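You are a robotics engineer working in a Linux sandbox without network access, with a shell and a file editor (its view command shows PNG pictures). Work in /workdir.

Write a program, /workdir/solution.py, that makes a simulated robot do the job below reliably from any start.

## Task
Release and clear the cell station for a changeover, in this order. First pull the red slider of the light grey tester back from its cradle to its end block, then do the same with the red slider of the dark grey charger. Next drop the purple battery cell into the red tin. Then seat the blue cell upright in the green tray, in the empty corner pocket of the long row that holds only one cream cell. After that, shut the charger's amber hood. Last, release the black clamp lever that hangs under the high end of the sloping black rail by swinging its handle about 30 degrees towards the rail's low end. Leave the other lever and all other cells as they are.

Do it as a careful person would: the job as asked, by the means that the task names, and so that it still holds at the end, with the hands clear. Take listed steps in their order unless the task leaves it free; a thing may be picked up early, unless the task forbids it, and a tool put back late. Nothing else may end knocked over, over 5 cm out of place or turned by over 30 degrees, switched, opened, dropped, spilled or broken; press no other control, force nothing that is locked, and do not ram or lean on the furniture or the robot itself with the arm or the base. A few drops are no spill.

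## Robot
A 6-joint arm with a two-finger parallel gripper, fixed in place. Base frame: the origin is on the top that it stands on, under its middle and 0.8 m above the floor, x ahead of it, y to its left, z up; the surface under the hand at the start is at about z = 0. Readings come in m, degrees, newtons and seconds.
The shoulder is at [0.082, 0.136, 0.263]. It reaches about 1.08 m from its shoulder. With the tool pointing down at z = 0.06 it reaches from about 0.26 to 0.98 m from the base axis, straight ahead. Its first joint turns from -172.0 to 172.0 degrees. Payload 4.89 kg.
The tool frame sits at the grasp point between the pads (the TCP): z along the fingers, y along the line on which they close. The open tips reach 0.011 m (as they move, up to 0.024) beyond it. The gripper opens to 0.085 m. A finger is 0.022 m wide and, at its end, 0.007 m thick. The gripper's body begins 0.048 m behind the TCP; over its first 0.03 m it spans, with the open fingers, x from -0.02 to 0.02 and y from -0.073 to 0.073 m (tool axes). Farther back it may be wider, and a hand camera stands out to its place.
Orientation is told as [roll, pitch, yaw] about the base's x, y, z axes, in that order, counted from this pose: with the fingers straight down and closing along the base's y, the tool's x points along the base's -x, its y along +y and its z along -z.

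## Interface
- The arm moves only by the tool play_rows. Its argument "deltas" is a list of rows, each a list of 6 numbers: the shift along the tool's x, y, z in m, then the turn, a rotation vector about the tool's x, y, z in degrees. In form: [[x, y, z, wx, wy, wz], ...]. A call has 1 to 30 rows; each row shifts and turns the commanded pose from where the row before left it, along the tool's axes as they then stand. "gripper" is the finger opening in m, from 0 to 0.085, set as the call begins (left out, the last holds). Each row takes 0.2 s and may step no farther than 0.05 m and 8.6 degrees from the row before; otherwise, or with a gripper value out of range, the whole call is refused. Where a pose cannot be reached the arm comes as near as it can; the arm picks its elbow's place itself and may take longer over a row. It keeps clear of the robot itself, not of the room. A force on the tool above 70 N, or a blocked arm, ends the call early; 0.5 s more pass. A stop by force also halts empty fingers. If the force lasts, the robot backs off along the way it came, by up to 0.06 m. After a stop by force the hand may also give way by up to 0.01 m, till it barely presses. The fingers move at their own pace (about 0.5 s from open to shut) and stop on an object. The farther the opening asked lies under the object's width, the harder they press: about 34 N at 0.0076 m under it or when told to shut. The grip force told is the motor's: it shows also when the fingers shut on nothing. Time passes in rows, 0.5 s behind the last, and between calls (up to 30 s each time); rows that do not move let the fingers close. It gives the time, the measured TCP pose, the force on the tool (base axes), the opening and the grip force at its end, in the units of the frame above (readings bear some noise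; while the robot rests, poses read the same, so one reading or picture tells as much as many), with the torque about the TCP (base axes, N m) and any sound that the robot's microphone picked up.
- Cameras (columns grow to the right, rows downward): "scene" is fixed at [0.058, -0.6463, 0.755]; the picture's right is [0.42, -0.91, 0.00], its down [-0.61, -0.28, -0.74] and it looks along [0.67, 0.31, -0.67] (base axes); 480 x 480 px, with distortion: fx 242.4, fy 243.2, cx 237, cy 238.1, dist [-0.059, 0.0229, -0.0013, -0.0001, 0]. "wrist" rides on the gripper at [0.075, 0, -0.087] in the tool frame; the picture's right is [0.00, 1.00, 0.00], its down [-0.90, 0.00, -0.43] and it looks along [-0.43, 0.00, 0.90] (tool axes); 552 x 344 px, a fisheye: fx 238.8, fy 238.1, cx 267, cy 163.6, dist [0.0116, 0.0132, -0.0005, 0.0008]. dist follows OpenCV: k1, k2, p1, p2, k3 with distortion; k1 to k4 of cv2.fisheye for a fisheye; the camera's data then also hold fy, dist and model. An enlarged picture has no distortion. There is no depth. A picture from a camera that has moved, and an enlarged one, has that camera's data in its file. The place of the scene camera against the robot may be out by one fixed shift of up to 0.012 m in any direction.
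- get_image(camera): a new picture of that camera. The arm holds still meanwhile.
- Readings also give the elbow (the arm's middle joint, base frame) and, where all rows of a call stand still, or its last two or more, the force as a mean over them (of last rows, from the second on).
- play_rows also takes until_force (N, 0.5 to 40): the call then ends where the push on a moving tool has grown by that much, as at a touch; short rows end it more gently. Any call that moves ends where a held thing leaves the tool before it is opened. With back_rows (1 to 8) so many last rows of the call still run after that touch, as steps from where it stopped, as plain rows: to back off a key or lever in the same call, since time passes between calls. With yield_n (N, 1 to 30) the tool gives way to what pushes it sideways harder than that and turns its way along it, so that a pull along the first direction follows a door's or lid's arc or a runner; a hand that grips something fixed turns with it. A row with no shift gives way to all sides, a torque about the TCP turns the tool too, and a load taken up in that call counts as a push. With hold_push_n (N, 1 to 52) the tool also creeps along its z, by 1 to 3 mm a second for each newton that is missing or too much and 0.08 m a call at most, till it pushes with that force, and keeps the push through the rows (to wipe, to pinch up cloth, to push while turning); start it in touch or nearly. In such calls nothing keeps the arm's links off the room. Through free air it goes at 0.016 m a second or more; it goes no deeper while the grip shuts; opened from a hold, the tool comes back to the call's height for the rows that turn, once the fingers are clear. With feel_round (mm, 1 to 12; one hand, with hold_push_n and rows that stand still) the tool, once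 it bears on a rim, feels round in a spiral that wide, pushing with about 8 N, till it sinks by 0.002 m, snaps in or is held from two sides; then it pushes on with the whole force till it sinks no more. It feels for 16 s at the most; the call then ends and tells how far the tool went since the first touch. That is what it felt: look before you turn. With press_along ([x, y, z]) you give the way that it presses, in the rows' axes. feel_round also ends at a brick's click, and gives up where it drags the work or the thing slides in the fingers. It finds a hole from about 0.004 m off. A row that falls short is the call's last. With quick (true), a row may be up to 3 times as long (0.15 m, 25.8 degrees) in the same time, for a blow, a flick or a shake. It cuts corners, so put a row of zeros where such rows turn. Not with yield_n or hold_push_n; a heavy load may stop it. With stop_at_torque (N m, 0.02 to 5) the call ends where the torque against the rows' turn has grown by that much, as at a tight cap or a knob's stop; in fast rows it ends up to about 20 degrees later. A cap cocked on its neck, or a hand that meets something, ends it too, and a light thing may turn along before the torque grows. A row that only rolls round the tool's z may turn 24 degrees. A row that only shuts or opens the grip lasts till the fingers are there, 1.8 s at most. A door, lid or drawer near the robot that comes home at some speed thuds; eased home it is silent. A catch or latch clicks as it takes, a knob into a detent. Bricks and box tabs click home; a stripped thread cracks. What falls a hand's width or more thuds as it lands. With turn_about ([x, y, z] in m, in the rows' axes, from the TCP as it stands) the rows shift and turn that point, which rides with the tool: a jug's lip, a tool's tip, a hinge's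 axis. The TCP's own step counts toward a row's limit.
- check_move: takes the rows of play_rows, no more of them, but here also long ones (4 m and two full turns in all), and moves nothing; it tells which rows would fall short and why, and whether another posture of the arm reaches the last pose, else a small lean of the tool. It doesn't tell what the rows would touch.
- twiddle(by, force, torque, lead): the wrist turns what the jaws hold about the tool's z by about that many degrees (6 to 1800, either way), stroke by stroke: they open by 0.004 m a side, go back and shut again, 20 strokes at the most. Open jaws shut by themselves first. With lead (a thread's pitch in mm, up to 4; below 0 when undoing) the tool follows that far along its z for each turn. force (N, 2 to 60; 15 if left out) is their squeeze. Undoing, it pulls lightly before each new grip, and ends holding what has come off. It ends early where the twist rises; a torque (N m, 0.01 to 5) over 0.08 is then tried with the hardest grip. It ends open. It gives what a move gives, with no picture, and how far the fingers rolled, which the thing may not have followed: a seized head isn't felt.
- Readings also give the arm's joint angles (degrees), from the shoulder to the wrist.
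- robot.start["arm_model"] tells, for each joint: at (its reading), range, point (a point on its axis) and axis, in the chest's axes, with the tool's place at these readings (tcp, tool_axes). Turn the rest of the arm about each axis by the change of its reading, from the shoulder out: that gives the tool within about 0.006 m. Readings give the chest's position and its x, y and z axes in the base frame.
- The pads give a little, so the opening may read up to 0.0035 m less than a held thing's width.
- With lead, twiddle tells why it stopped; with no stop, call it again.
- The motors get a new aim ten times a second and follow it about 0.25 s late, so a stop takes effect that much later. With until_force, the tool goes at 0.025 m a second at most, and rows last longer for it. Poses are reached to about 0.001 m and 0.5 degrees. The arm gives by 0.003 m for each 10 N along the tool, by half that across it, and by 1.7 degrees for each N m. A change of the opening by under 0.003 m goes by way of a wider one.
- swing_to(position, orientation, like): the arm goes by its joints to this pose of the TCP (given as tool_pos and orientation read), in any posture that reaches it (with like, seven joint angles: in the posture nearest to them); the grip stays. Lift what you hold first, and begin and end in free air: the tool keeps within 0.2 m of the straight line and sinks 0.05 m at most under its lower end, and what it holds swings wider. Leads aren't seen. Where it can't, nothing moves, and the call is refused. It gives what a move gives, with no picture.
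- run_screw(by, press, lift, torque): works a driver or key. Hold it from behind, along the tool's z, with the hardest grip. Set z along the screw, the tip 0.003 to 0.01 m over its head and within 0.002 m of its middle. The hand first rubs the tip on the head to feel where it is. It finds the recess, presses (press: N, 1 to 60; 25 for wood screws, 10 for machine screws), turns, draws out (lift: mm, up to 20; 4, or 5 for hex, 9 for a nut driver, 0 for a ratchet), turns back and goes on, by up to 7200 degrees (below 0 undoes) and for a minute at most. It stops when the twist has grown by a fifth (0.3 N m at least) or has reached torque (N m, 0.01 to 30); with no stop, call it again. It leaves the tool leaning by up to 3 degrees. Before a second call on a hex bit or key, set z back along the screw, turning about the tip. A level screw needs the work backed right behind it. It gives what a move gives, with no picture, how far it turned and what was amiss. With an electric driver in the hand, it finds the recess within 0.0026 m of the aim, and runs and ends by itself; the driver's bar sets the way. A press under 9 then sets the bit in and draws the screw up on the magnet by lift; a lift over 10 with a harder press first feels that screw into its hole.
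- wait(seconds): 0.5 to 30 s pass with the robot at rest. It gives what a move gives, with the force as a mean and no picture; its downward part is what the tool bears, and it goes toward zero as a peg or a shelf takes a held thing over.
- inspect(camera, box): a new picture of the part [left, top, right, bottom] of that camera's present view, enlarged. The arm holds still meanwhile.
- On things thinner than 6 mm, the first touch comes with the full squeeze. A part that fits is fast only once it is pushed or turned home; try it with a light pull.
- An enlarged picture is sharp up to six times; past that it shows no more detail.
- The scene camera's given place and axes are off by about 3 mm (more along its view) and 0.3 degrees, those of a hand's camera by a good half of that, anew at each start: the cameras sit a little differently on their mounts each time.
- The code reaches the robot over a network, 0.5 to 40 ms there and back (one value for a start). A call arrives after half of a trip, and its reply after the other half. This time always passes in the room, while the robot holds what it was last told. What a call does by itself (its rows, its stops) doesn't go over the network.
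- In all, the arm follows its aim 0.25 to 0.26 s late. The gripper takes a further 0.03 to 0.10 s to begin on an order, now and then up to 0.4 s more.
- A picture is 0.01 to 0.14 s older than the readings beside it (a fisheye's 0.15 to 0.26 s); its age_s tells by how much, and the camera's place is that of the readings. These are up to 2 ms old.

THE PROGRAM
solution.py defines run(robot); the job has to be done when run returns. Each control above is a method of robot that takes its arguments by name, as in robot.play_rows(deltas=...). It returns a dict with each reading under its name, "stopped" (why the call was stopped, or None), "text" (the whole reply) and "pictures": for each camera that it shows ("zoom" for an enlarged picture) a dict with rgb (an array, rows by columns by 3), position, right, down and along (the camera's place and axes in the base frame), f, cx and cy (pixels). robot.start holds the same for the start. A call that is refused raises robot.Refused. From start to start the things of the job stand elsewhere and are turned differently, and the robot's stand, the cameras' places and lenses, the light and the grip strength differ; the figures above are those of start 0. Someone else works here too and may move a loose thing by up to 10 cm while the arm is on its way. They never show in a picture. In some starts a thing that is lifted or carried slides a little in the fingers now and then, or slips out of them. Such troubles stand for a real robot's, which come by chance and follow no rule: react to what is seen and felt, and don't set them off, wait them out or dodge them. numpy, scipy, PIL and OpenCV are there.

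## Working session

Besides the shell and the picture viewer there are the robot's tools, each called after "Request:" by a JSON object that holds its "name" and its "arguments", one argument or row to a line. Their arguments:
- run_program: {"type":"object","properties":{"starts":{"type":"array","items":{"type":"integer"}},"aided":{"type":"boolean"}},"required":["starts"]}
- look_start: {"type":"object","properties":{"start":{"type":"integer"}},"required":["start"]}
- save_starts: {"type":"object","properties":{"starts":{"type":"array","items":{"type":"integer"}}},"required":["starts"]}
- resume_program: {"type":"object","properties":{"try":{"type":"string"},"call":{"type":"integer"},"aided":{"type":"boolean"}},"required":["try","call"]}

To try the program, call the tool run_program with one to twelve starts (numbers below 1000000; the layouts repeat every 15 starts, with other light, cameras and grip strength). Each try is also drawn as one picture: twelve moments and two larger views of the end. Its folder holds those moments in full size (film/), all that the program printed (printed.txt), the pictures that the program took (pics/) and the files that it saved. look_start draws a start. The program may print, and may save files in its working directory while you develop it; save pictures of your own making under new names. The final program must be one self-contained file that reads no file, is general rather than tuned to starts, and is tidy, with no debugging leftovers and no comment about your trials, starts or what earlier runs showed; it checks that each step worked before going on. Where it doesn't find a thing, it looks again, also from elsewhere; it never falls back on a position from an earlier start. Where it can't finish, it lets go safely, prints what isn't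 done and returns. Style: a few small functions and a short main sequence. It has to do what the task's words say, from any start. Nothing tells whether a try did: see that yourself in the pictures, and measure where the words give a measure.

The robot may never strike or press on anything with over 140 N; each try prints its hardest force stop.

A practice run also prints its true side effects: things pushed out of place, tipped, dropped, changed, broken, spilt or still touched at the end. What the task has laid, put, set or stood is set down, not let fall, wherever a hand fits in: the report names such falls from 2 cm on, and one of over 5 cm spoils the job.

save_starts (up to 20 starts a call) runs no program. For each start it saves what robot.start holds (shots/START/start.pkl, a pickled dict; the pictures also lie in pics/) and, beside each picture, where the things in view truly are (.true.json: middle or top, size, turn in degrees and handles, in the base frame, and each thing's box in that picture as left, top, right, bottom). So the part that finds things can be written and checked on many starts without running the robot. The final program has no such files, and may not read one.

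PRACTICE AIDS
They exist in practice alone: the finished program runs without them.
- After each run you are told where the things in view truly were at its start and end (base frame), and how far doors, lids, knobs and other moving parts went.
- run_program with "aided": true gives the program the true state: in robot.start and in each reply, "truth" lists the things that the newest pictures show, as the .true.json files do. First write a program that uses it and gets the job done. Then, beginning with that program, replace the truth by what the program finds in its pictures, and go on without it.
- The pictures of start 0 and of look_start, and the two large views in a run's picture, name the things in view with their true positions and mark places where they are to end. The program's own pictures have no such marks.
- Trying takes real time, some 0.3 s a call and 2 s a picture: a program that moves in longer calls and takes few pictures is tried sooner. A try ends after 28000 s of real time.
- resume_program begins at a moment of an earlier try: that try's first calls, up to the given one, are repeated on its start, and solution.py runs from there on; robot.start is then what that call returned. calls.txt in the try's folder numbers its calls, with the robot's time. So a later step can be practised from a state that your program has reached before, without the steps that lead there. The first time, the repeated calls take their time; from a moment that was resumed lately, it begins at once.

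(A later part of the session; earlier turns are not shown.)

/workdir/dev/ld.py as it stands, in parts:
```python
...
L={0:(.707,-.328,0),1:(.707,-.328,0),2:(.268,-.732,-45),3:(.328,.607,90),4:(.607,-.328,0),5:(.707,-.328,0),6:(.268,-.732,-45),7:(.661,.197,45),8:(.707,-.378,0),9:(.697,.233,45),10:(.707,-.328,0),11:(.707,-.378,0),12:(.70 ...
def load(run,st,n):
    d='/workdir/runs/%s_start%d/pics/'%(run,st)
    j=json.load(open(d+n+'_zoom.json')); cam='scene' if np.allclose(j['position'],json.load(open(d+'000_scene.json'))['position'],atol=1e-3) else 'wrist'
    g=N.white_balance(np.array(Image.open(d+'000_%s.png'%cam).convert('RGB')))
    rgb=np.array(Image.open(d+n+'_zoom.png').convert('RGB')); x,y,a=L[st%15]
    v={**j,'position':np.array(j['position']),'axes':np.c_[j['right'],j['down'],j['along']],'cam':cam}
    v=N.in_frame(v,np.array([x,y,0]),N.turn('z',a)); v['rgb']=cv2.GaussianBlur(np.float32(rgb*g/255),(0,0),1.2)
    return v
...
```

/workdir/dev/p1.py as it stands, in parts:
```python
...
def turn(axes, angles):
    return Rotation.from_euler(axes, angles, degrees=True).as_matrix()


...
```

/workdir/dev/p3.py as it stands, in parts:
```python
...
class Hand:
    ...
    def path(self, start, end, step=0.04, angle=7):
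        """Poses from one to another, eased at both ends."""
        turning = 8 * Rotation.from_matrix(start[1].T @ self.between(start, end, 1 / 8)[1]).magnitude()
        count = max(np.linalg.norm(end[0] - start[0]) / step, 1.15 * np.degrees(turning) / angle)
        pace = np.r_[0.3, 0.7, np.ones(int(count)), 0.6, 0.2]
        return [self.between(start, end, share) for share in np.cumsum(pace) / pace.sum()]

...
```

```bash
cd /workdir/dev; cat p5.py; cat kin.py | head -60; ls ../shots | tr '\n' ' '; ls ../runs
```

```text
# ---- The steps

def pull_slider(hand, name):
    """Pulls a slider by its knob till the end block is felt, and looks how far it has come."""
    hand.grip(OPEN)
    now = start = sight_slider(hand, name)
    for _ in range(3):
        knob = np.r_[now[:2], KNOB_HEIGHT]
        ways = [way_to(knob - 0.017 * rot[:, 2], rot, 0.04) for rot in hand.all_round(knob, (0, 10, -10))]
        outside, (pos, _) = needed(hand.choose(ways), "there is no way to the slider")
        hand.travel(*outside)
        hand.feel(pos)
        hand.grip(0.01)
        at_end = hand.gap > 0.012 and hand.feel(hand.aim[0] + 0.022 * X, 10, 0.002)
        hand.grip(OPEN)
        hand.back_off(0.04)
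        now = sight_slider(hand, name)
        if at_end and now[0] - start[0] > 0.75 * SLIDER_TRAVEL:
            return
    raise Unfinished("the slider does not come to its end block")


def way_to_cell(hand, name, cell):
    """A standing cell is taken from above; a fallen one aslant from its cap's end, or else across or by its ends."""
    def grips(sides, leans, shifts):
        turns = [facing(cell[3] + side, lean) for side in sides for lean in leans]
        return [way_to(cell[:3] + shift * np.cross(rot[:, 1], UP) + 0.016 * rot[:, 2] / rot[2, 2], rot, 0.08)
                for rot in turns for shift in shifts]

    hand.obstacles.pop(name, None)
    if cell[4] < 45:
        return hand.choose([way_to(cell[:3] + 0.029 * UP, rot, 0.07) for rot in hand.all_round(cell, (0, 20, 35, -20))])
    return (hand.choose(grips([0], (-30, -45), [0.008]) + grips([180], (30, 45), [-0.008]))
            or hand.choose(grips((0, 180), (0, -30, 30), (0, -0.015, 0.015)))
            or hand.choose(grips((90, 270), (0, -20, 20), (0, -0.005, 0.005)), WIDE))


def pick_up(hand, name):
    """Grips a cell, notes how it sits in the fingers and lifts it."""
    for _ in range(3):
        hand.grip(OPEN)
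        cell, (outside, (pos, rot)), _ = close_in(hand, name, lambda cell: way_to_cell(hand, name, cell), 0.09)
        axis = axis_of(cell) @ rot
        if abs(axis[1]) > 0.5:
            hand.grip(WIDE)
        hand.move(*outside)
        if not hand.feel(pos, 4):
            hand.grip(0)
            if hand.gap > 1.5 * CELL_RADIUS:
                middle = (cell[:3] - hand.pos) @ hand.rot * [1, 0, 1]
                hand.held = np.r_[middle, (90, 90) if abs(axis[1]) > 0.5 else (0, bearing(axis[[2, 0]]))]
                del hand.seen[name]
                return hand.move(hand.aim[0] + 0.03 * UP)
            hand.grip(OPEN)
        hand.move(*outside)
    raise Unfinished(f"the {name} cannot be gripped")


def set_down(hand):
    """Stands the held cell on a free spot or, if the grip does not allow that, lays it there, cap to the robot."""
    def way(lean, height):
        return hand.choose([way_to(spot + height * UP - rot @ hand.held[:3], rot, above=0.06)
                            for spot in FREE_SPOTS for rot in hand.all_round(spot, [lean])
                            if (rot @ axis_of(hand.held)) @ (unit(hand.base - spot) + UP) > 0.5])

    lean = hand.upright_lean()
    outside, (pos, _) = needed(way(lean, CELL_LENGTH / 2) or way(lean - 90 * np.sign(lean), CELL_RADIUS),
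                               "there is no free spot for the cell")
    hand.travel(*outside)
    hand.feel(pos - 0.005 * UP, 3, 0.003)
    hand.release()
    hand.back_off(0.07)


def over_tin(hand):
    """Takes the hand above the tin. Gives what close_in gives."""
    def plan(tin):
        hand.obstacles.pop("tin", None)
        load = np.zeros(3) if hand.held is None else hand.held[:3]
        way = hand.choose([way_to(tin[:3] - rot @ load * [0.5, 0.5, 0] + 0.076 * UP, rot, above=0.114)
                           for rot in hand.all_round(tin, (0, 15, 30))])
        hand.avoid("tin", placed(TIN, tin))
        return way

    return close_in(hand, "tin", plan, 0.11)


def put_in_tin(hand):
    """Lowers the held cell into the tin, with the knuckles above the rim. One held by its ends is set down instead."""
    if hand.gap > OPEN:
        return set_down(hand)
    for _ in range(3):
        _, (outside, (pos, _)), _ = over_tin(hand)
        hand.move(*outside)
        hand.feel(pos, 4)
        if hand.pos[2] < TIN_HEIGHT + 0.01:
            hand.release(0.01)
        hand.move(*outside)
        if hand.held is None:
            return
    raise Unfinished("the cell does not go into the tin")


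def is_in_tin(hand):
    tin, _, view = over_tin(hand)
    return any(apart(place, tin) < TIN_RADIUS for _, place in patches(view, "purple", 0.03, 0.015, 0.095))


def over_tray(hand):
    """Takes the hand above the tray. Gives the tray's pose, which pockets are empty and the picture."""
    def plan(tray):
        turns = [facing(tray[3] + side, lean) for side in (0, 180) for lean in (0, 12, 24)]
        return hand.choose([way_to(tray[:3] + TRAY_TOP * UP - rot @ [0.045, 0, 0.16], rot) for rot in turns])

    tray, _, view = close_in(hand, "tray", plan, 0.13)
    empty = see_empty(view, tray)
    hand.avoid("tray", placed(TRAY, tray))
    if not empty.all():
        hand.avoid("cream cells", np.vstack([pocket + CELL + 0.012 * UP for pocket in placed(POCKETS, tray)[~empty]]))
    return tray, empty, view


def put_in_tray(hand):
    """Seats the held cell. One that is held aslant or across is set down instead, to be gripped anew."""
    def foot():
        return placed(-CELL_LENGTH / 2 * UP, hand.held)

    def is_seated():
        return (hand.pos + hand.rot @ foot())[2] < TRAY_TOP / 2

    for _ in range(4):
        if abs(hand.upright_lean()) > 40:
            return set_down(hand)
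        tray, empty, _ = over_tray(hand)
        pockets = placed(POCKETS, tray)
        corners = [pockets[row, end] for row in (0, 1) for end in (0, 3) if empty[row].sum() == 3 and empty[row, end]]
        if len(corners) != 1:
            continue
        del hand.obstacles["tray"]
        floor = np.r_[corners[0][:2], POCKET_FLOOR]
        ways = [way_to(floor - rot @ foot(), rot, above=0.085) for rot in hand.all_round(floor, [hand.upright_lean()])]
        outside, (pos, rot) = needed(hand.choose(ways), "there is no way to the pocket")
        hand.travel(*outside)
        hand.feel(pos + 0.04 * UP, 4)
        again = see_tray(hand.look(tray[:3] + TRAY_TOP * UP, 0.14))
        view = hand.look(hand.pos + hand.rot @ hand.held[:3], 0.06)
        hand.held = see_held(in_frame(view, hand.pos, hand.rot), hand.held)
        upright = apart(*placed(np.array([CAP, -CAP]), hand.held) @ hand.rot.T) < 0.004
        if upright and again is not None and apart(again, tray) < 0.008:
            rim = see_rim(view, tray, corners[0])
            hand.move(rim + 0.01 * UP - hand.rot @ foot())
            hand.feel(hand.aim[0] - 0.042 * UP, 4, 0.003)
            if not is_seated():
                hand.follow([hand.aim] * 5, hold_push_n=8, feel_round=5, press_along=(-UP @ hand.rot).tolist())
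            if is_seated():
                hand.release()
                return hand.back_off(0.06)
        hand.move(*outside)
    raise Unfinished("the cell does not go into its pocket")


def is_in_tray(hand):
    """Whether the blue cell stands in a corner pocket of the row whose middle pockets are empty."""
    tray, empty, view = over_tray(hand)
    showing = np.r_[ring(CELL_RADIUS), ring(CELL_RADIUS, POCKET_FLOOR + CELL_LENGTH - TRAY_TOP)]
    cell = best_fit((fit(view, outline, showing, [*place[:2], TRAY_TOP, 0, 0], [0.1, 0.1, 2e-4, 0.01, 0.01])
                     for outline, place in patches(view, "blue", 0.05, 0.015, 0.08)), 1.8)
    pockets = placed(POCKETS, tray)
    return cell is not None and any(apart(cell, pockets[row, end]) < 0.008 and empty[row, 1:3].all()
                                    for row in (0, 1) for end in (0, 3))


def deliver(hand, name, put, arrived):
    """Takes a cell to where it belongs, and fetches it anew if it does not arrive."""
    for _ in range(8):
        try:
            pick_up(hand, name)
            put(hand)
        except Slipped:
            print(f"The {name} slipped out of the fingers.")
            hand.grip(OPEN)
        if arrived(hand):
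            return
    raise Unfinished(f"the {name} does not stay where it belongs")


def on_handle(angle, lean, behind=0.0):
    """The pose in which the fingers lie on both sides of the hood's handle."""
    rot = facing(0, lean, 68 - 0.75 * angle)
    return hood_handle(angle) - (0.015 + behind) * rot[:, 2], rot


def sight_hood(hand):
    for offset in (0, 0.04, -0.03):
        above = hood_handle(0) + [0.04, 0.02 + offset, 0.15]
        way = hand.choose([way_to(above, facing(0, lean)) for lean in (0, -20, -35)])
        if way is not None:
            hand.travel(*way[0])
            angle = see_hood(hand.look(hood_handle(40), 0.09))
            if angle is not None:
                return angle
    raise Unfinished("the hood's handle is not to be seen")


def shut_hood(hand):
    """Leads the hood down by its handle till it bears on the charger."""
    def in_reach(lean):
        return hand.reaches([on_handle(angle, lean, 0.06), on_handle(angle / 2, lean), on_handle(-8, lean, 0.06)])

    angle = sight_hood(hand)
    for _ in range(3):
        lean = needed(next(filter(in_reach, (0, -20, -35, -45)), None), "there is no way to the hood")
        hand.grip(0.03)
        hand.travel(*on_handle(angle, lean, 0.06))
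        hand.feel(on_handle(angle, lean)[0])
        hand.grip(0.012)
        hand.follow([on_handle(a, lean) for a in np.linspace(angle, min(angle, 8), 20)])
        bears = hand.follow([on_handle(a, lean) for a in np.arange(min(angle, 7), -7, -0.5)], until_force=12)
        home = hand.pos[2] < on_handle(1.5, lean)[0][2]
        hand.move(hand.aim[0] + 0.001 * UP - 0.05 * hand.rot[:, 2])
        angle = sight_hood(hand)
        if home and angle < (12 if bears else 5):
            return
    raise Unfinished("the hood does not stay shut")


def release_lever(hand):
    """Pushes the lever's handle to its stop with the shut fingers, and looks at its angle from two sides."""
    rot = facing(40, 60)
    beside = lever_tip(0) + [-0.026, 0.01, 0.008]
    stands = [(lever_tip(0) + [-0.07, -0.155, 0.07], facing(50, 55)), (beside - 0.13 * rot[:, 2], rot)]

    def sight(order):
        hand.grip(WIDE)
        views = []
        for pose in order:
            hand.travel(*pose)
            views.append(hand.look((LEVER_HUB + lever_tip(16)) / 2, 0.08))
        return needed(see_lever(views), "the lever is not to be seen")

    _, shift = sight(stands)
    for _ in range(3):
        hand.travel(*stands[1])
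        hand.grip(0)
        if not hand.feel(beside + shift * X - TIP * rot[:, 2], 5, 0.01):
            hand.feel(hand.aim[0] + [0.058, 0, 0.008], 14, 0.003)
            hand.move(hand.aim[0] - [0.012, 0, 0.002])
        hand.move(*stands[1])
        if sight(stands[::-1])[0] >= 28:
            return
    raise Unfinished("the lever does not swing far enough")


def let_go(hand):
    """Sets a held cell down and draws the hand away."""
    with suppress(Unfinished, Slipped):
        if hand.held is not None:
            return set_down(hand)
    with suppress(Unfinished):
        hand.release()
        if hand.pos[2] < 0.2:
            hand.back_off(0.07)


STEPS = [("find the station", find_station),
         ("pull back the tester's slider", lambda hand: pull_slider(hand, "tester")),
         ("pull back the charger's slider", lambda hand: pull_slider(hand, "charger")),
         ("drop the purple cell into the tin", lambda hand: deliver(hand, "purple cell", put_in_tin, is_in_tin)),
         ("seat the blue cell in the tray", lambda hand: deliver(hand, "blue cell", put_in_tray, is_in_tray)),
         ("shut the hood", shut_hood),
         ("release the lever", release_lever)]


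def run(robot):
    hand = Hand(robot)
    for index, (_, step) in enumerate(STEPS):
        try:
            step(hand)
        except (Unfinished, robot.Refused) as trouble:
            let_go(hand)
            print(f"Stopped: {trouble}. Not done: " + "; ".join(name for name, _ in STEPS[index:]) + ".")
            return
    print("All steps are done.")
import pickle, numpy as np
from base import *
from scipy.optimize import least_squares
M=pickle.load(open('/workdir/shots/0/start.pkl','rb'))['arm_model']
IDX=[0,1,3,4,5,6]
AT=np.array(M['at'])[IDX]; PT=np.array(M['point'])[IDX]+[0,0,0.263]; AX=np.array(M['axis'])[IDX]; RG=np.array(M['range'])[IDX]
def fk(q):
    R=np.eye(3); t=np.zeros(3); pts=[]
    for i in range(6):
        pts.append(R@PT[i]+t)
        Ri=Rot.from_rotvec(unit(AX[i])*(q[i]-AT[i]),degrees=True).as_matrix()
        t=R@(PT[i]-Ri@PT[i])+t; R=R@Ri
    return R@(np.array(M['tcp'])+[0,0,0.263])+t, R@R0, np.array(pts)
def ik(p,R,q0=None):
    if q0 is None:
        az=np.degrees(np.arctan2(p[1],p[0]-0.06))-12
        q0=[az,30,80,110,80,np.clip(az-ori_of(R)[2],-170,170)]
    def f(q):
        a,b,_=fk(q); return np.r_[(a-p)*10,Rot.from_matrix(b.T@R).as_rotvec()]
    r=least_squares(f,np.clip(q0,RG[:,0]+1e-3,RG[:,1]-1e-3),bounds=(RG[:,0],RG[:,1]),x_scale=50)
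    return r.x,np.linalg.norm(r.fun)
if __name__=='__main__':
    print(fk([-43.7,32.6,91.0,125.5,40.1,-87.7])[0], ori_of(fk([-43.7,32.6,91.0,125.5,40.1,-87.7])[1]))
    for o in ([0.707,-0.328,0],[0.707,-0.378,0],[0.607,-0.328,0]):
      for phi in (30,40,50,60):
        for pit in (45,60,70,80):
            q,e=ik(np.array(o)+[0.345,0.26,0.18],down(phi,-pit))
            q2,e2=ik(np.array(o)+[0.24,0.2,0.18],down(phi,-pit))
            print(o,phi,pit,np.round(q),round(e,3),np.round(q2),round(e2,3))
0 1 10 11 12 13 14 15 16 17 18 19 2 20 21 22 23 24 25 26 27 28 29 3 30 31 32 33 34 35 36 37 38 39 4 40 41 42 43 44 45 46 47 48 49 5 50 51 52 53 54 6 7 8 9 002_start14
003_start14
004_start14
005_start14
006_start0
006_start2
006_start4
006_start8
007_start2
008_start2
011_start0
012_start0
013_start0
013_start2
014_start0
014_start2
015_start1
015_start13
015_start3
015_start4
015_start5
015_start6
015_start7
016_start21
017_start10
017_start11
017_start12
017_start13
017_start14
017_start21
017_start6
017_start8
017_start9
018_start12
018_start4
019_start4
020_start4
021_start4
022_start4
022_start6
022_start7
022_start8
023_start4
023_start6
023_start7
023_start8
024_start30
024_start31
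024_start32
024_start33
024_start34
024_start35
024_start36
024_start37
024_start38
024_start39
025_start10
025_start11
025_start12
025_start13
025_start14
025_start2
025_start3
025_start6
026_start10
026_start12
026_start14
026_start6
027_start0
027_start1
027_start14
027_start5
027_start6
027_start9
028_start0
028_start13
028_start2
028_start7
029_start105
029_start106
029_start107
029_start108
029_start109
029_start110
029_start111
029_start112
029_start113
029_start114
029_start115
029_start116
030_start117
030_start118
030_start119
030_start120
030_start121
030_start122
030_start123
030_start124
030_start125
030_start126
030_start127
030_start128
031_start117
031_start128
032_start117
033_start117
034_start141
034_start142
034_start143
034_start144
034_start145
034_start146
034_start147
034_start148
035_start148
036_start149
036_start150
036_start151
036_start152
036_start153
036_start154
036_start155
```

```bash
cd /workdir/dev; cat p2.py; cat ld.py; cat dbg.py
```

```text
# ---- Seeing

def project(view, points):
    x, y, z = np.moveaxis((points - view["position"]) @ view["axes"], -1, 0)
    off = np.hypot(x, y) + 1e-9
    scale = np.arctan2(off, z) / off if view.get("model") == "fisheye" else 1 / np.maximum(z, 1e-3)
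    return np.stack([view["cx"] + view["f"] * scale * x, view["cy"] + view["f"] * scale * y], -1)


def ray(view, pixel):
    return view["axes"] @ [pixel[0] - view["cx"], pixel[1] - view["cy"], view["f"]]


def at_height(view, pixel, z):
    way = ray(view, pixel)
    share = (z - view["position"][2]) / way[2]
    return view["position"] + way * (share if share > 0 else 1)


def sample(image, view, points):
    u, v = np.moveaxis(project(view, points), -1, 0)
    return map_coordinates(image, [v, u], output=float, order=1)


def in_frame(view, origin, axes):
    return {**view, "position": (view["position"] - origin) @ axes, "axes": axes.T @ view["axes"]}


def white_balance(rgb):
    """The gains that make a picture's light greys neutral."""
    pixels = rgb.reshape(-1, 3).astype(float)
    top = pixels.max(1)
    grey = np.median(pixels[(top >= np.percentile(top, 40)) & (pixels.min(1) >= 0.75 * top)], axis=0)
    return grey.mean() / grey


def mask(view, colour):
    hue, tolerance, least = COLOURS[colour]
    h, s, v = cv2.split(cv2.cvtColor(view["rgb"], cv2.COLOR_RGB2HSV))
    return np.uint8((abs(wrap(h - hue)) < tolerance) & (s > least) & (s * v > 0.2 * least * np.percentile(v, 90)))


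def off_edge(view, pixels):
    return ((pixels > 1) & (pixels < np.array(view["rgb"].shape[1::-1]) - 2)).all(-1)


def patches(view, colour, z, smallest, largest, speck=3, whole=True):
    """The outline and the place (at height z) of each patch of a colour whose width lies within the bounds."""
    disc = cv2.getStructuringElement(cv2.MORPH_ELLIPSE, (speck, speck))
    solid = cv2.morphologyEx(mask(view, colour), cv2.MORPH_OPEN, disc)
    solid = cv2.morphologyEx(solid, cv2.MORPH_CLOSE, np.ones((speck + 2, speck + 2)))
    for contour in cv2.findContours(solid, cv2.RETR_EXTERNAL, cv2.CHAIN_APPROX_NONE)[0]:
        place = at_height(view, cv2.minEnclosingCircle(contour)[0], z)
        distance = np.linalg.norm(place - view["position"])
        span = pdist([unit(ray(view, pixel)) for pixel in cv2.convexHull(contour)[:, 0]]).max(initial=0)
        if distance < 2 and smallest < span * distance < largest and (off_edge(view, contour).all() or not whole):
            yield contour[:, 0], place


def fit(view, outline, shape, guess, spread, sides=slice(None)):
    """Lays a shape's silhouette over an outline, or some sides of it; spread tells how free each number of the pose is.

    Gives the misfit (in mm, less in a coarse picture) and the pose.
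    """
    ways = ring(1)[sides, :2].T
    ways = ways[:, off_edge(view, outline[(outline @ ways).argmax(0)])]
    if ways.shape[1] < 10:
        return np.inf, None
    seen = (outline @ ways).max(0)
    guess, spread = np.array(guess, float), np.array(spread, float)
    mm = 1000 * np.linalg.norm(guess[:3] - view["position"]) / view["f"]

    def gaps(change):
        return mm * ((project(view, placed(shape, guess + change * spread)) @ ways).max(0) - seen)

    def errors(change):
        gap = gaps(change)
        return np.r_[gap / (0.25 + gap ** 2) ** 0.25, change]

    change = least_squares(errors, np.zeros(5), method="lm", max_nfev=300).x
    return (abs(gaps(change)).mean() + (change ** 2).sum() / 64) / (1 + mm), guess + change * spread


def best_fit(fits, limit):
    misfit, pose = min(fits, key=lambda f: f[0], default=(limit, None))
    return pose if misfit < limit else None


def see_slider(view, near):
    return best_fit((fit(view, outline, block(SLIDER_SIZE), [*place, 0, 0], [0.1, 0.1, 1e-5, 1, 0.01])
                     for outline, place in patches(view, "red", near[2], 0.02, 0.05, 9)
                     if apart(place, near) < 0.035), 2)


def groove(view, cell, end):
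    """How plainly one end of a lying cell shows the crimp that runs round it below its cap."""
    side = ring(CELL_RADIUS)[np.argsort(placed(ring(1), cell) @ (view["position"] - cell[:3]))[-9:]]
    heights = end * np.linspace(0.0287, 0.0322, 15)
    light = np.log(sample(view["rgb"][..., 1], view, placed(side + np.outer(heights, UP)[:, None], cell)) + 0.02)
    return abs(light[6:] + light[:-6] - 2 * light[3:-3]).mean()


def see_cell(view, colour):
    """The pose of a cell. It is taken to stand on the bench unless it plainly lies, or rests on something else."""
    fits = []
    for outline, place in patches(view, colour, CELL_LENGTH / 2, 0.015, 0.095):
        if apart(place, SLIDERS["charger"] / 2) < 0.6:
            for (way, tilt), aloft in product(((0, 0), (0, 90), (60, 90), (120, 90)), (0, 1)):
                height = (CELL_RADIUS if tilt else CELL_LENGTH / 2) + 0.035 * aloft
                guess = at_height(view, project(view, place), height)
                spread = [0.1, 0.1, 0.01 if aloft else 1e-4, 100, 5 if aloft and tilt else 0.01]
                misfit, pose = fit(view, outline, CELL, [*guess, way, tilt], spread)
                if tilt and groove(view, pose, -1) > groove(view, pose, 1):
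                    pose[3:] = pose[3] + 180, 180 - pose[4]
                fits.append((misfit + 0.2 * (tilt > 0) + 0.6 * aloft, pose))
    return best_fit(fits, 1.8)


def see_tin(view):
    return best_fit((fit(view, outline, TIN, [*place[:2], 0, 0, 0], [0.1, 0.1, 2e-4, 0.01, 0.01])
                     for outline, place in patches(view, "red", 0.8 * TIN_HEIGHT, 0.09, 0.2, whole=False)), 8)


def see_tray(view):
    return best_fit((fit(view, outline, TRAY, [*place[:2], 0, way, 0], [0.1, 0.1, 1e-5, 100, 0.01])
                     for outline, place in patches(view, "green", TRAY_TOP, 0.12, 0.25) for way in (0, 60, 120)), 5)


def see_empty(view, tray):
    """Which pockets, by long row, hold no cream cell."""
    mouths = placed(POCKETS, tray)[:, :, None] + ring(0.006)
    return sample(mask(view, "green") | mask(view, "blue"), view, mouths).mean(-1) > 0.5


def dark_discs(view, circles, shifts):
    """The shift at which pairs of circles best part a dark inside from a lighter outside."""
    light = np.log(view["rgb"][..., 1] + 0.02)
    inside, outside = (sample(light, view, circle.reshape(-1, 3) + shifts[:, None]) for circle in circles)
    return shifts[np.clip(outside - inside, -0.3, 0.3).sum(1).argmax()]


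def see_rim(view, tray, pocket):
    """Places a pocket exactly, by the rims of it and its neighbours."""
    near = np.array([p for p in placed(POCKETS, tray).reshape(-1, 3) if apart(p, pocket) < 1.5 * POCKET_PITCH])
    shifts = np.array(list(product(np.linspace(-0.006, 0.006, 49), np.linspace(-0.006, 0.006, 49), [0])))
    return pocket + dark_discs(view, [near[:, None] + ring(POCKET_RADIUS + d) for d in (-0.0006, 0.0006)], shifts)


def see_held(view, held):
    """The pose of the blue cell in the fingers: its cap tells how far it has slid, its foot how it has swung."""
    shifts = np.array([[0, aside, 0] - down * axis_of(held)
                       for aside, down in product(np.linspace(-0.002, 0.002, 9), np.linspace(-0.004, 0.018, 67))])
    circles = [placed(ring(CAP_RADIUS + d) + CAP, held) for d in (-0.0006, 0.0006)]
    cap = placed(CAP, held) + dark_discs(view, circles, shifts)
    pose = best_fit((fit(view, outline, CELL - CAP, [*cap, *held[3:]], [1e-4, 0.003, 1e-4, 0.01, 10], slice(18, 31))
                     for outline, _ in patches(view, "blue", held[2], 0.03, 0.13)), 2)
    return held if pose is None else np.r_[placed(-CAP, pose), pose[3:]]


def rod_contrast(view, start, end, radius, channel):
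    """How much darker a picture's channel is along a rod than on both sides of it, and than beyond both ends."""
    side = radius * unit(np.cross(end - start, start - view["position"]))
    line = start + np.outer([-0.28, 1.28, *np.linspace(0, 1, 15)], end - start)
    lines = line + np.multiply.outer([-1.5, 1.5, -0.6, 0, 0.6], side)[:, None]
    light = np.log(sample(view["rgb"][..., channel], view, lines) + 0.04)
    return np.array([light[:2, 2:].mean(1).min(), light[2:, :2].mean(0).min()]) - light[2:, 2:].mean()


def see_hood(view):
    """The angle by which the hood stands open, or None. Its handle stands out best in red light."""
    def contrast(angle):
        return rod_contrast(view, hood_handle(angle) - 0.016 * X, hood_handle(angle) + 0.016 * X, 0.0052, 0).mean()

    best = max(np.arange(-4, 90, 0.5), key=contrast)
    return best if contrast(best) > 0.25 else None


def see_lever(views):
    """The lever's angle and its hub's shift along the rail, or None."""
    def contrast(angle, shift):
        tip = lever_tip(angle) + shift * X
        neck = tip + 0.75 * (LEVER_HUB - lever_tip(angle))
        return np.mean([rod_contrast(view, neck, tip, 0.0048, 1)[0] for view in views])

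    best = max(product(range(-10, 46, 2), np.linspace(-0.012, 0.012, 25)), key=lambda pose: contrast(*pose))
    return best if contrast(*best) > 0.2 else None


LOOSE = {"purple cell": (CELL, lambda view: see_cell(view, "purple")), "tin": (TIN, see_tin),
         "blue cell": (CELL, lambda view: see_cell(view, "blue")), "tray": (TRAY * [1, 1, 2.8], see_tray)}


import sys,json,glob,numpy as np,cv2
sys.path.insert(0,'/workdir')
import solution as N
from PIL import Image
L={0:(.707,-.328,0),1:(.707,-.328,0),2:(.268,-.732,-45),3:(.328,.607,90),4:(.607,-.328,0),5:(.707,-.328,0),6:(.268,-.732,-45),7:(.661,.197,45),8:(.707,-.378,0),9:(.697,.233,45),10:(.707,-.328,0),11:(.707,-.378,0),12:(.707,-.328,0),13:(.607,-.328,0),14:(.607,-.328,0)}
def load(run,st,n):
    d='/workdir/runs/%s_start%d/pics/'%(run,st)
    j=json.load(open(d+n+'_zoom.json')); cam='scene' if np.allclose(j['position'],json.load(open(d+'000_scene.json'))['position'],atol=1e-3) else 'wrist'
    g=N.white_balance(np.array(Image.open(d+'000_%s.png'%cam).convert('RGB')))
    rgb=np.array(Image.open(d+n+'_zoom.png').convert('RGB')); x,y,a=L[st%15]
    v={**j,'position':np.array(j['position']),'axes':np.c_[j['right'],j['down'],j['along']],'cam':cam}
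    v=N.in_frame(v,np.array([x,y,0]),N.turn('z',a)); v['rgb']=cv2.GaussianBlur(np.float32(rgb*g/255),(0,0),1.2)
    return v
def nums(run,st): return [f[-13:-10] for f in sorted(glob.glob('/workdir/runs/%s_start%d/pics/*zoom.json'%(run,st)))]


# ---------------- development logging (not part of the final program)
import pickle, time, traceback
np.set_printoptions(suppress=True, precision=1, linewidth=220)
_LOG = open('log.txt', 'w'); _DATA = []; _T = {}; _H = []
def L(*a):
    print(*[np.round(x, 2) if isinstance(x, float) else x for x in a], file=_LOG, flush=True)
def _P(p):
    return None if p is None else np.r_[1000 * np.asarray(p)[:3], np.asarray(p)[3:]]
class _Spy:
    def __init__(self, robot):
        self.r = robot; self.start = robot.start; self.Refused = robot.Refused; self.n = 0
        for t in robot.start.get('truth') or []: _T[t['name']] = t
    def __getattr__(self, name):
        def call(**kw):
            r = getattr(self.r, name)(**kw); self.n += 1
            for t in r.get('truth') or []: _T[t['name']] = t
            if name in ('play_rows', 'wait'):
                h = _H[0]; p = (r['tool_pos'] - h.origin) @ h.axes
                heard = [l for l in r['text'].split('\n') if 'heard' in l or 'felt' in l or 'feel' in l]
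                L(f'  #{self.n} t{r["clock"]:.0f}', len(kw.get('deltas', [])), {k: v for k, v in kw.items() if k not in ('deltas','press_along')} or '', _P(p), 'e', _P(p - _G[0]), 'F', np.array(r['wrist_force']) @ h.axes, 'g', r['finger_gap'], 'j', round(r['joint angles'][0]), round(r['joint angles'][-1]), (r['stopped'] or '').replace('the force on the tool changed by as much as was asked; the commanded pose now lies on the row\'s line, as far along as the tool got', 'touch'), *heard)
            if name == 'check_move' and 'every row' not in r['text']: L('  check no', r['text'][:110].replace('\n', ' '))
            return r
        return call
def _truth(name):
    h = _H[0]
    key = {'purple cell': 'purple returned cell', 'blue cell': 'blue returned cell', 'tin': 'red reject tin', 'tray': 'green finished tray pocket one', 'tester': 'red tester probe', 'charger': 'red charger probe'}[name]
    t = _T.get(key)
    if t is None: return None
    p = (np.array(t.get('centre', t.get('top'))) - h.origin) @ h.axes
    return p + ([0.019, 0.057, 0] if name == 'tray' else 0)
def _wrap(name, show):
    f = globals()[name]
    def g(*a, **k):
        r = f(*a, **k); show(r, *a); return r
    globals()[name] = g
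_bf = best_fit; _M = [0]
def best_fit(fits, limit):
    fits = list(fits); _M[0] = float(min([f[0] for f in fits], default=-1)); return _bf(fits, limit)
def _obs(r, hand, name, view):
    t = _truth(name)
    L('obs', name, _P(r), 'misfit', _M[0], '' if t is None else f'truth {_P(t)}' if r is None else f'err {_P(r[:3] - t)}')
_wrap('observe', _obs)
_wrap('see_slider', lambda r, v, near: L('slider', _P(r), _M[0]))
_wrap('see_hood', lambda r, v: L('hood', r))
_wrap('see_lever', lambda r, v: L('lever', r))
_wrap('see_empty', lambda r, *a: L('empty', r.astype(int).tolist(), _M[0]))
_wrap('see_rim', lambda r, v, t, p: L('rim', _P(r), 'shift', _P(r - p), '' if _truth('tray') is None else _P(r - _truth('tray') + [0.019, 0.057, 0])))
_wrap('see_held', lambda r, v, h: L('held', _P(r), _M[0]))
_wrap('spot_station', lambda r, h: L('spot', _P(r[0]), bearing(r[1][:, 0])))
_C = ['']
_wrap('pick_up', lambda r, h, n: (_C.__setitem__(0, n), L('picked', _P(h.held))))
_wrap('find_station', lambda r, h: L('station', _P(h.origin), bearing(h.axes[:, 0]), 'mount', _P(h.mount_error), 'tester', _P(_truth('tester')), 'charger', _P(_truth('charger'))))
STEPS[0] = (STEPS[0][0], find_station)
_look = Hand.look
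def _look2(self, point, radius, camera='wrist'):
    v = _look(self, point, radius, camera)
    who = traceback.extract_stack()[-2].name
    _DATA.append(dict(tag=f'{len(_DATA)} {who}', view={**v, 'rgb': np.uint8(np.clip(v['rgb'] * 255, 0, 255))}, pos=self.pos, rot=self.rot, held=self.held, T=dict(_T), origin=self.origin, axes=self.axes))
    L(f' look {len(_DATA) - 1} {who} {camera}')
    if self.held is not None:
        k = _C[0].split()[0] + ' returned cell'
        L('inhand', _P(self.held), 'truth', _P((_truth(_C[0]) - self.pos) @ self.rot) if k in _T else None, _T.get(k, {}).get('tilt'))
    return v
Hand.look = _look2
_init = Hand.__init__
def _init2(self, robot):
    _H[:] = [self]; _init(self, robot)
Hand.__init__ = _init2
_choose = Hand.choose
def _choose2(self, *a):
    w = _choose(self, *a); r = w and w[1]
    L(' choose', *([None] if r is None else (_P(r[0]), 'head', round(bearing(r[1][:, 1]) - 90), 'lean', round(float(np.degrees(np.arcsin((r[1][:, 2] @ np.cross(r[1][:, 1], UP)))))), 'room', round(1000 * min(self.clearances(p, r[1], OPEN).min() for p in np.linspace(w[0][0], r[0], 9))))))
    return w
Hand.choose = _choose2
_follow = Hand.follow; _G = [np.zeros(3)]
def _follow2(self, poses, **k):
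    _G[0] = poses[-1][0]; return _follow(self, poses, **k)
Hand.follow = _follow2
_run = run
def run(robot):
    t = time.process_time()
    try:
        _run(_Spy(robot))
    finally:
        L('cpu', time.process_time() - t)
        pickle.dump(_DATA, open('data.pkl', 'wb'))
```

```bash
cd /workdir; cat runs/036_start154/calls.txt; cat runs/036_start154/printed.txt; ls runs/036_start154 runs/036_start154/film; cd dev; python3 - <<'E'
import pickle,numpy as np,sys
sys.path.insert(0,'/workdir')
from ld import L,N
np.set_printoptions(suppress=True,precision=3,linewidth=200)
for s in range(55):
    st=pickle.load(open(f'/workdir/shots/{s}/start.pkl','rb'))
    x,y,a=L[s%15]
    p=(np.array(st['tool_pos'])-[x,y,0])@N.turn('z',a)
    print(s,s%15,np.array(st['tool_pos']),p,np.array(st['orientation']),np.round(st['joint angles']))
E
```

```text
1 0.2 s inspect
2 0.3 s inspect
3 1.8 s inspect
4 2.0 s inspect
5 2.2 s check_move
6 3.3 s play_rows
7 4.0 s play_rows
Stopped: the hand was stopped on its way. Not done: find the station; pull back the tester's slider; pull back the charger's slider; drop the purple cell into the tin; seat the blue cell in the tray; shut the hood; release the lever.
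runs/036_start154:
calls.txt
film
film.png
pics
printed.txt
solution.py

runs/036_start154/film:
00_0s.png
01_0s.png
02_0s.png
03_0s.png
04_0s.png
05_0s.png
06_4s.png
07_4s.png
08_4s.png
09_4s.png
10_4s.png
11_4s.png
0 0 [0.64  0.042 0.425] [-0.067  0.37   0.425] [0. 0. 0.] [-9. 10.  0. 82. 92. 90. -9.]
1 1 [0.523 0.168 0.372] [-0.183  0.496  0.372] [0. 0. 0.] [  4.  -1.   0. 102. 101.  90.   4.]
2 2 [ 0.36  -0.294  0.422] [-0.245  0.375  0.422] [0. 0. 0.] [-63. -13.   0. 105.  92.  90. -63.]
3 3 [0.385 0.411 0.399] [-0.196 -0.057  0.399] [0. 0. 0.] [37.  2.  0. 94. 97. 90. 37.]
4 4 [ 0.509 -0.076  0.379] [-0.098  0.252  0.379] [0. 0. 0.] [-27.  -7.   0. 106.  99.  90. -27.]
5 5 [ 0.334 -0.454  0.347] [-0.373 -0.126  0.347] [0. 0. 0.] [-74.   4.   0. 100. 104.  90. -74.]
6 6 [-0.045 -0.558  0.418] [-0.344 -0.099  0.418] [0.  0.  0.1] [-114.    8.    0.   85.   94.   90. -114.]
7 7 [ 0.639 -0.01   0.396] [-0.162 -0.131  0.396] [0. 0. 0.] [-14.  10.   0.  86.  96.  90. -14.]
8 8 [ 0.63  -0.027  0.326] [-0.077  0.351  0.326] [0. 0. 0.] [-16.  11.   0.  96. 107.  90. -16.]
9 9 [ 0.575 -0.26   0.413] [-0.435 -0.262  0.413] [-0.1  0.   0. ] [-40.   9.   0.  84.  94.  90. -40.]
10 10 [ 0.563 -0.254  0.327] [-0.144  0.074  0.327] [-0.1  0.   0. ] [-41.  10.   0.  97. 107.  90. -41.]
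11 11 [0.424 0.116 0.412] [-0.283  0.494  0.412] [0. 0. 0.] [ -3. -18.   0. 110.  92.  90.  -3.]
12 12 [ 0.628 -0.013  0.332] [-0.079  0.315  0.332] [0. 0. 0.] [-15.  10.   0.  96. 106.  90. -15.]
13 13 [ 0.475 -0.239  0.345] [-0.132  0.089  0.345] [0. 0. 0.] [-46.  -2.   0. 107. 105.  90. -46.]
14 14 [ 0.579 -0.018  0.351] [-0.028  0.31   0.351] [0. 0. 0.] [-17.   3.   0. 101. 104.  90. -17.]
15 0 [0.536 0.163 0.329] [-0.171  0.491  0.329] [0. 0. 0.] [  4.   2.   0. 106. 107.  90.   4.]
16 1 [0.53  0.203 0.349] [-0.177  0.531  0.349] [0. 0. 0.] [  8.   2.   0. 102. 104.  90.   8.]
17 2 [ 0.255 -0.499  0.379] [-0.174  0.155  0.379] [0. 0. 0.] [-83.   4.   0.  95. 100.  90. -83.]
18 3 [0.397 0.299 0.324] [-0.308 -0.069  0.324] [0.  0.1 0.1] [ 24.  -6.   0. 114. 108.  90.  24.]
19 4 [ 0.319 -0.292  0.412] [-0.288  0.036  0.412] [-0.1  0.   0.1] [-68. -17.   0. 109.  92.  90. -68.]
20 5 [0.562 0.12  0.326] [-0.145  0.449  0.326] [0. 0. 0.] [ -2.   3.   0. 104. 108.  90.  -2.]
21 6 [-0.236 -0.739  0.429] [-0.352 -0.361  0.429] [0. 0. 0.] [-122.   47.    0.   25.   72.   90. -122.]
22 7 [ 0.581 -0.005  0.39 ] [-0.199 -0.086  0.39 ] [0. 0. 0.] [-16.   2.   0.  96.  98.  90. -16.]
23 8 [ 0.272 -0.556  0.423] [-0.435 -0.178  0.423] [0. 0. 0.] [-82.  12.   0.  80.  92.  90. -82.]
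24 9 [0.541 0.056 0.321] [-0.235 -0.015  0.321] [0. 0. 0.] [ -9.  -1.   0. 109. 109.  90.  -9.]
25 10 [ 0.361 -0.433  0.359] [-0.346 -0.105  0.359] [0. 0. 0.] [-70.   4.   0.  99. 103.  90. -70.]
26 11 [ 0.569 -0.19   0.392] [-0.138  0.188  0.392] [0. 0. 0.] [-35.   5.   0.  92.  98.  90. -35.]
27 12 [0.573 0.098 0.415] [-0.134  0.426  0.415] [0. 0. 0.] [-4.  2.  0. 92. 94. 90. -4.]
28 13 [0.443 0.087 0.332] [-0.164  0.415  0.332] [0. 0. 0.] [ -7. -15.   0. 120. 105.  90.  -7.]
29 14 [ 0.373 -0.389  0.389] [-0.234 -0.061  0.389] [0. 0. 0.] [-67.  -1.   0.  99.  98.  90. -67.]
30 0 [ 0.414 -0.184  0.372] [-0.293  0.144  0.372] [-0.1  0.1  0. ] [-47. -15.   0. 114.  99.  90. -47.]
31 1 [ 0.513 -0.392  0.39 ] [-0.194 -0.064  0.39 ] [0. 0. 0.] [-54.  13.   0.  84.  97.  90. -54.]
32 2 [ 0.18  -0.401  0.412] [-0.296  0.172  0.412] [0. 0. 0.] [-92. -13.   0. 106.  93.  90. -92.]
33 3 [-0.065  0.466  0.35 ] [-0.141  0.393  0.35 ] [0. 0. 0.] [ 89.  -2.   0. 106. 104.  90.  89.]
34 4 [ 0.245 -0.376  0.365] [-0.362 -0.048  0.365] [0. 0. 0.] [-82. -12.   0. 112. 100.  90. -82.]
35 5 [ 0.514 -0.226  0.409] [-0.193  0.102  0.409] [0. 0. 0.] [-42.  -0.   0.  96.  95.  90. -42.]
36 6 [ 0.234 -0.424  0.394] [-0.242  0.193  0.394] [0. 0. 0.] [-85.  -7.   0. 104.  97.  90. -85.]
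37 7 [ 0.47  -0.156  0.345] [-0.385 -0.115  0.345] [0. 0. 0.] [-39.  -8.   0. 113. 104.  90. -39.]
38 8 [0.54  0.151 0.373] [-0.167  0.529  0.373] [0. 0. 0.] [  2.  -0.   0. 101. 101.  90.   2.]
39 9 [0.599 0.157 0.404] [-0.123  0.015  0.404] [-0.1  0.1 -0.1] [ 2.  8.  0. 88. 96. 90.  2.]
40 10 [ 0.53  -0.016  0.409] [-0.177  0.312  0.409] [0. 0. 0.] [-18.  -5.   0. 100.  95.  90. -18.]
41 11 [0.518 0.054 0.321] [-0.189  0.432  0.321] [0. 0. 0.] [-10.  -4.   0. 113. 108.  90. -10.]
42 12 [ 0.543 -0.214  0.359] [-0.164  0.114  0.359] [0. 0. 0.] [-39.   4.   0.  99. 103.  90. -39.]
43 13 [ 0.429 -0.222  0.373] [-0.178  0.106  0.373] [-0.1  0.2  0. ] [-49. -10.   0. 110. 100.  90. -49.]
44 14 [ 0.432 -0.364  0.354] [-0.175 -0.036  0.354] [0. 0. 0.] [-59.   3.   0. 100. 104.  90. -59.]
45 0 [ 0.242 -0.498  0.376] [-0.465 -0.17   0.376] [0. 0. 0.] [-84.   4.   0.  96. 100.  90. -84.]
46 1 [ 0.573 -0.263  0.356] [-0.134  0.065  0.356] [-0.1  0.   0. ] [-41.  11.   0.  92. 102.  90. -41.]
47 2 [ 0.468 -0.347  0.413] [-0.13   0.414  0.413] [0. 0. 0.] [-55.   4.   0.  91.  95.  90. -55.]
48 3 [0.242 0.448 0.35 ] [-0.159  0.086  0.35 ] [0. 0. 0.] [ 52.  -2.   0. 106. 104.  90.  52.]
49 4 [ 0.636 -0.051  0.348] [0.029 0.277 0.348] [0. 0. 0.] [-18.  11.   0.  92. 103.  90. -18.]
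50 5 [ 0.307 -0.312  0.395] [-0.399  0.016  0.395] [-0.1  0.   0.1] [-71. -16.   0. 111.  95.  90. -71.]
51 6 [ 0.346 -0.409  0.358] [-0.173  0.284  0.358] [0. 0. 0.] [-71.  -0.   0. 103. 103.  90. -71.]
52 7 [ 0.517 -0.136  0.359] [-0.337 -0.134  0.359] [0. 0. 0.] [-33.  -3.   0. 106. 103.  90. -33.]
53 8 [ 0.444 -0.153  0.34 ] [-0.263  0.225  0.34 ] [0. 0. 0.] [-41. -12.   0. 116. 104.  90. -41.]
54 9 [0.417 0.43  0.358] [-0.059  0.338  0.358] [0. 0. 0.] [ 36.   8.   0.  94. 102.  90.  36.]
```

Request:
{"name": "save_starts", "arguments": {
  "starts": [154,169,184,199,214,229,163,178,193,208,164,179,194,209,224,239,244,259,274,289]
}}

```text
shots/154: start.pkl, pics/000_scene.true.json, pics/000_wrist.true.json
shots/169: start.pkl, pics/000_scene.true.json, pics/000_wrist.true.json
shots/184: start.pkl, pics/000_scene.true.json, pics/000_wrist.true.json
shots/199: start.pkl, pics/000_scene.true.json, pics/000_wrist.true.json
shots/214: start.pkl, pics/000_scene.true.json, pics/000_wrist.true.json
shots/229: start.pkl, pics/000_scene.true.json, pics/000_wrist.true.json
shots/163: start.pkl, pics/000_scene.true.json, pics/000_wrist.true.json
shots/178: start.pkl, pics/000_scene.true.json, pics/000_wrist.true.json
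shots/193: start.pkl, pics/000_scene.true.json, pics/000_wrist.true.json
shots/208: start.pkl, pics/000_scene.true.json, pics/000_wrist.true.json
shots/164: start.pkl, pics/000_scene.true.json, pics/000_wrist.true.json
shots/179: start.pkl, pics/000_scene.true.json, pics/000_wrist.true.json
shots/194: start.pkl, pics/000_scene.true.json, pics/000_wrist.true.json
shots/209: start.pkl, pics/000_scene.true.json, pics/000_wrist.true.json
shots/224: start.pkl, pics/000_scene.true.json, pics/000_wrist.true.json
shots/239: start.pkl, pics/000_scene.true.json, pics/000_wrist.true.json
shots/244: start.pkl, pics/000_scene.true.json, pics/000_wrist.true.json
shots/259: start.pkl, pics/000_scene.true.json, pics/000_wrist.true.json
shots/274: start.pkl, pics/000_scene.true.json, pics/000_wrist.true.json
shots/289: start.pkl, pics/000_scene.true.json, pics/000_wrist.true.json
```

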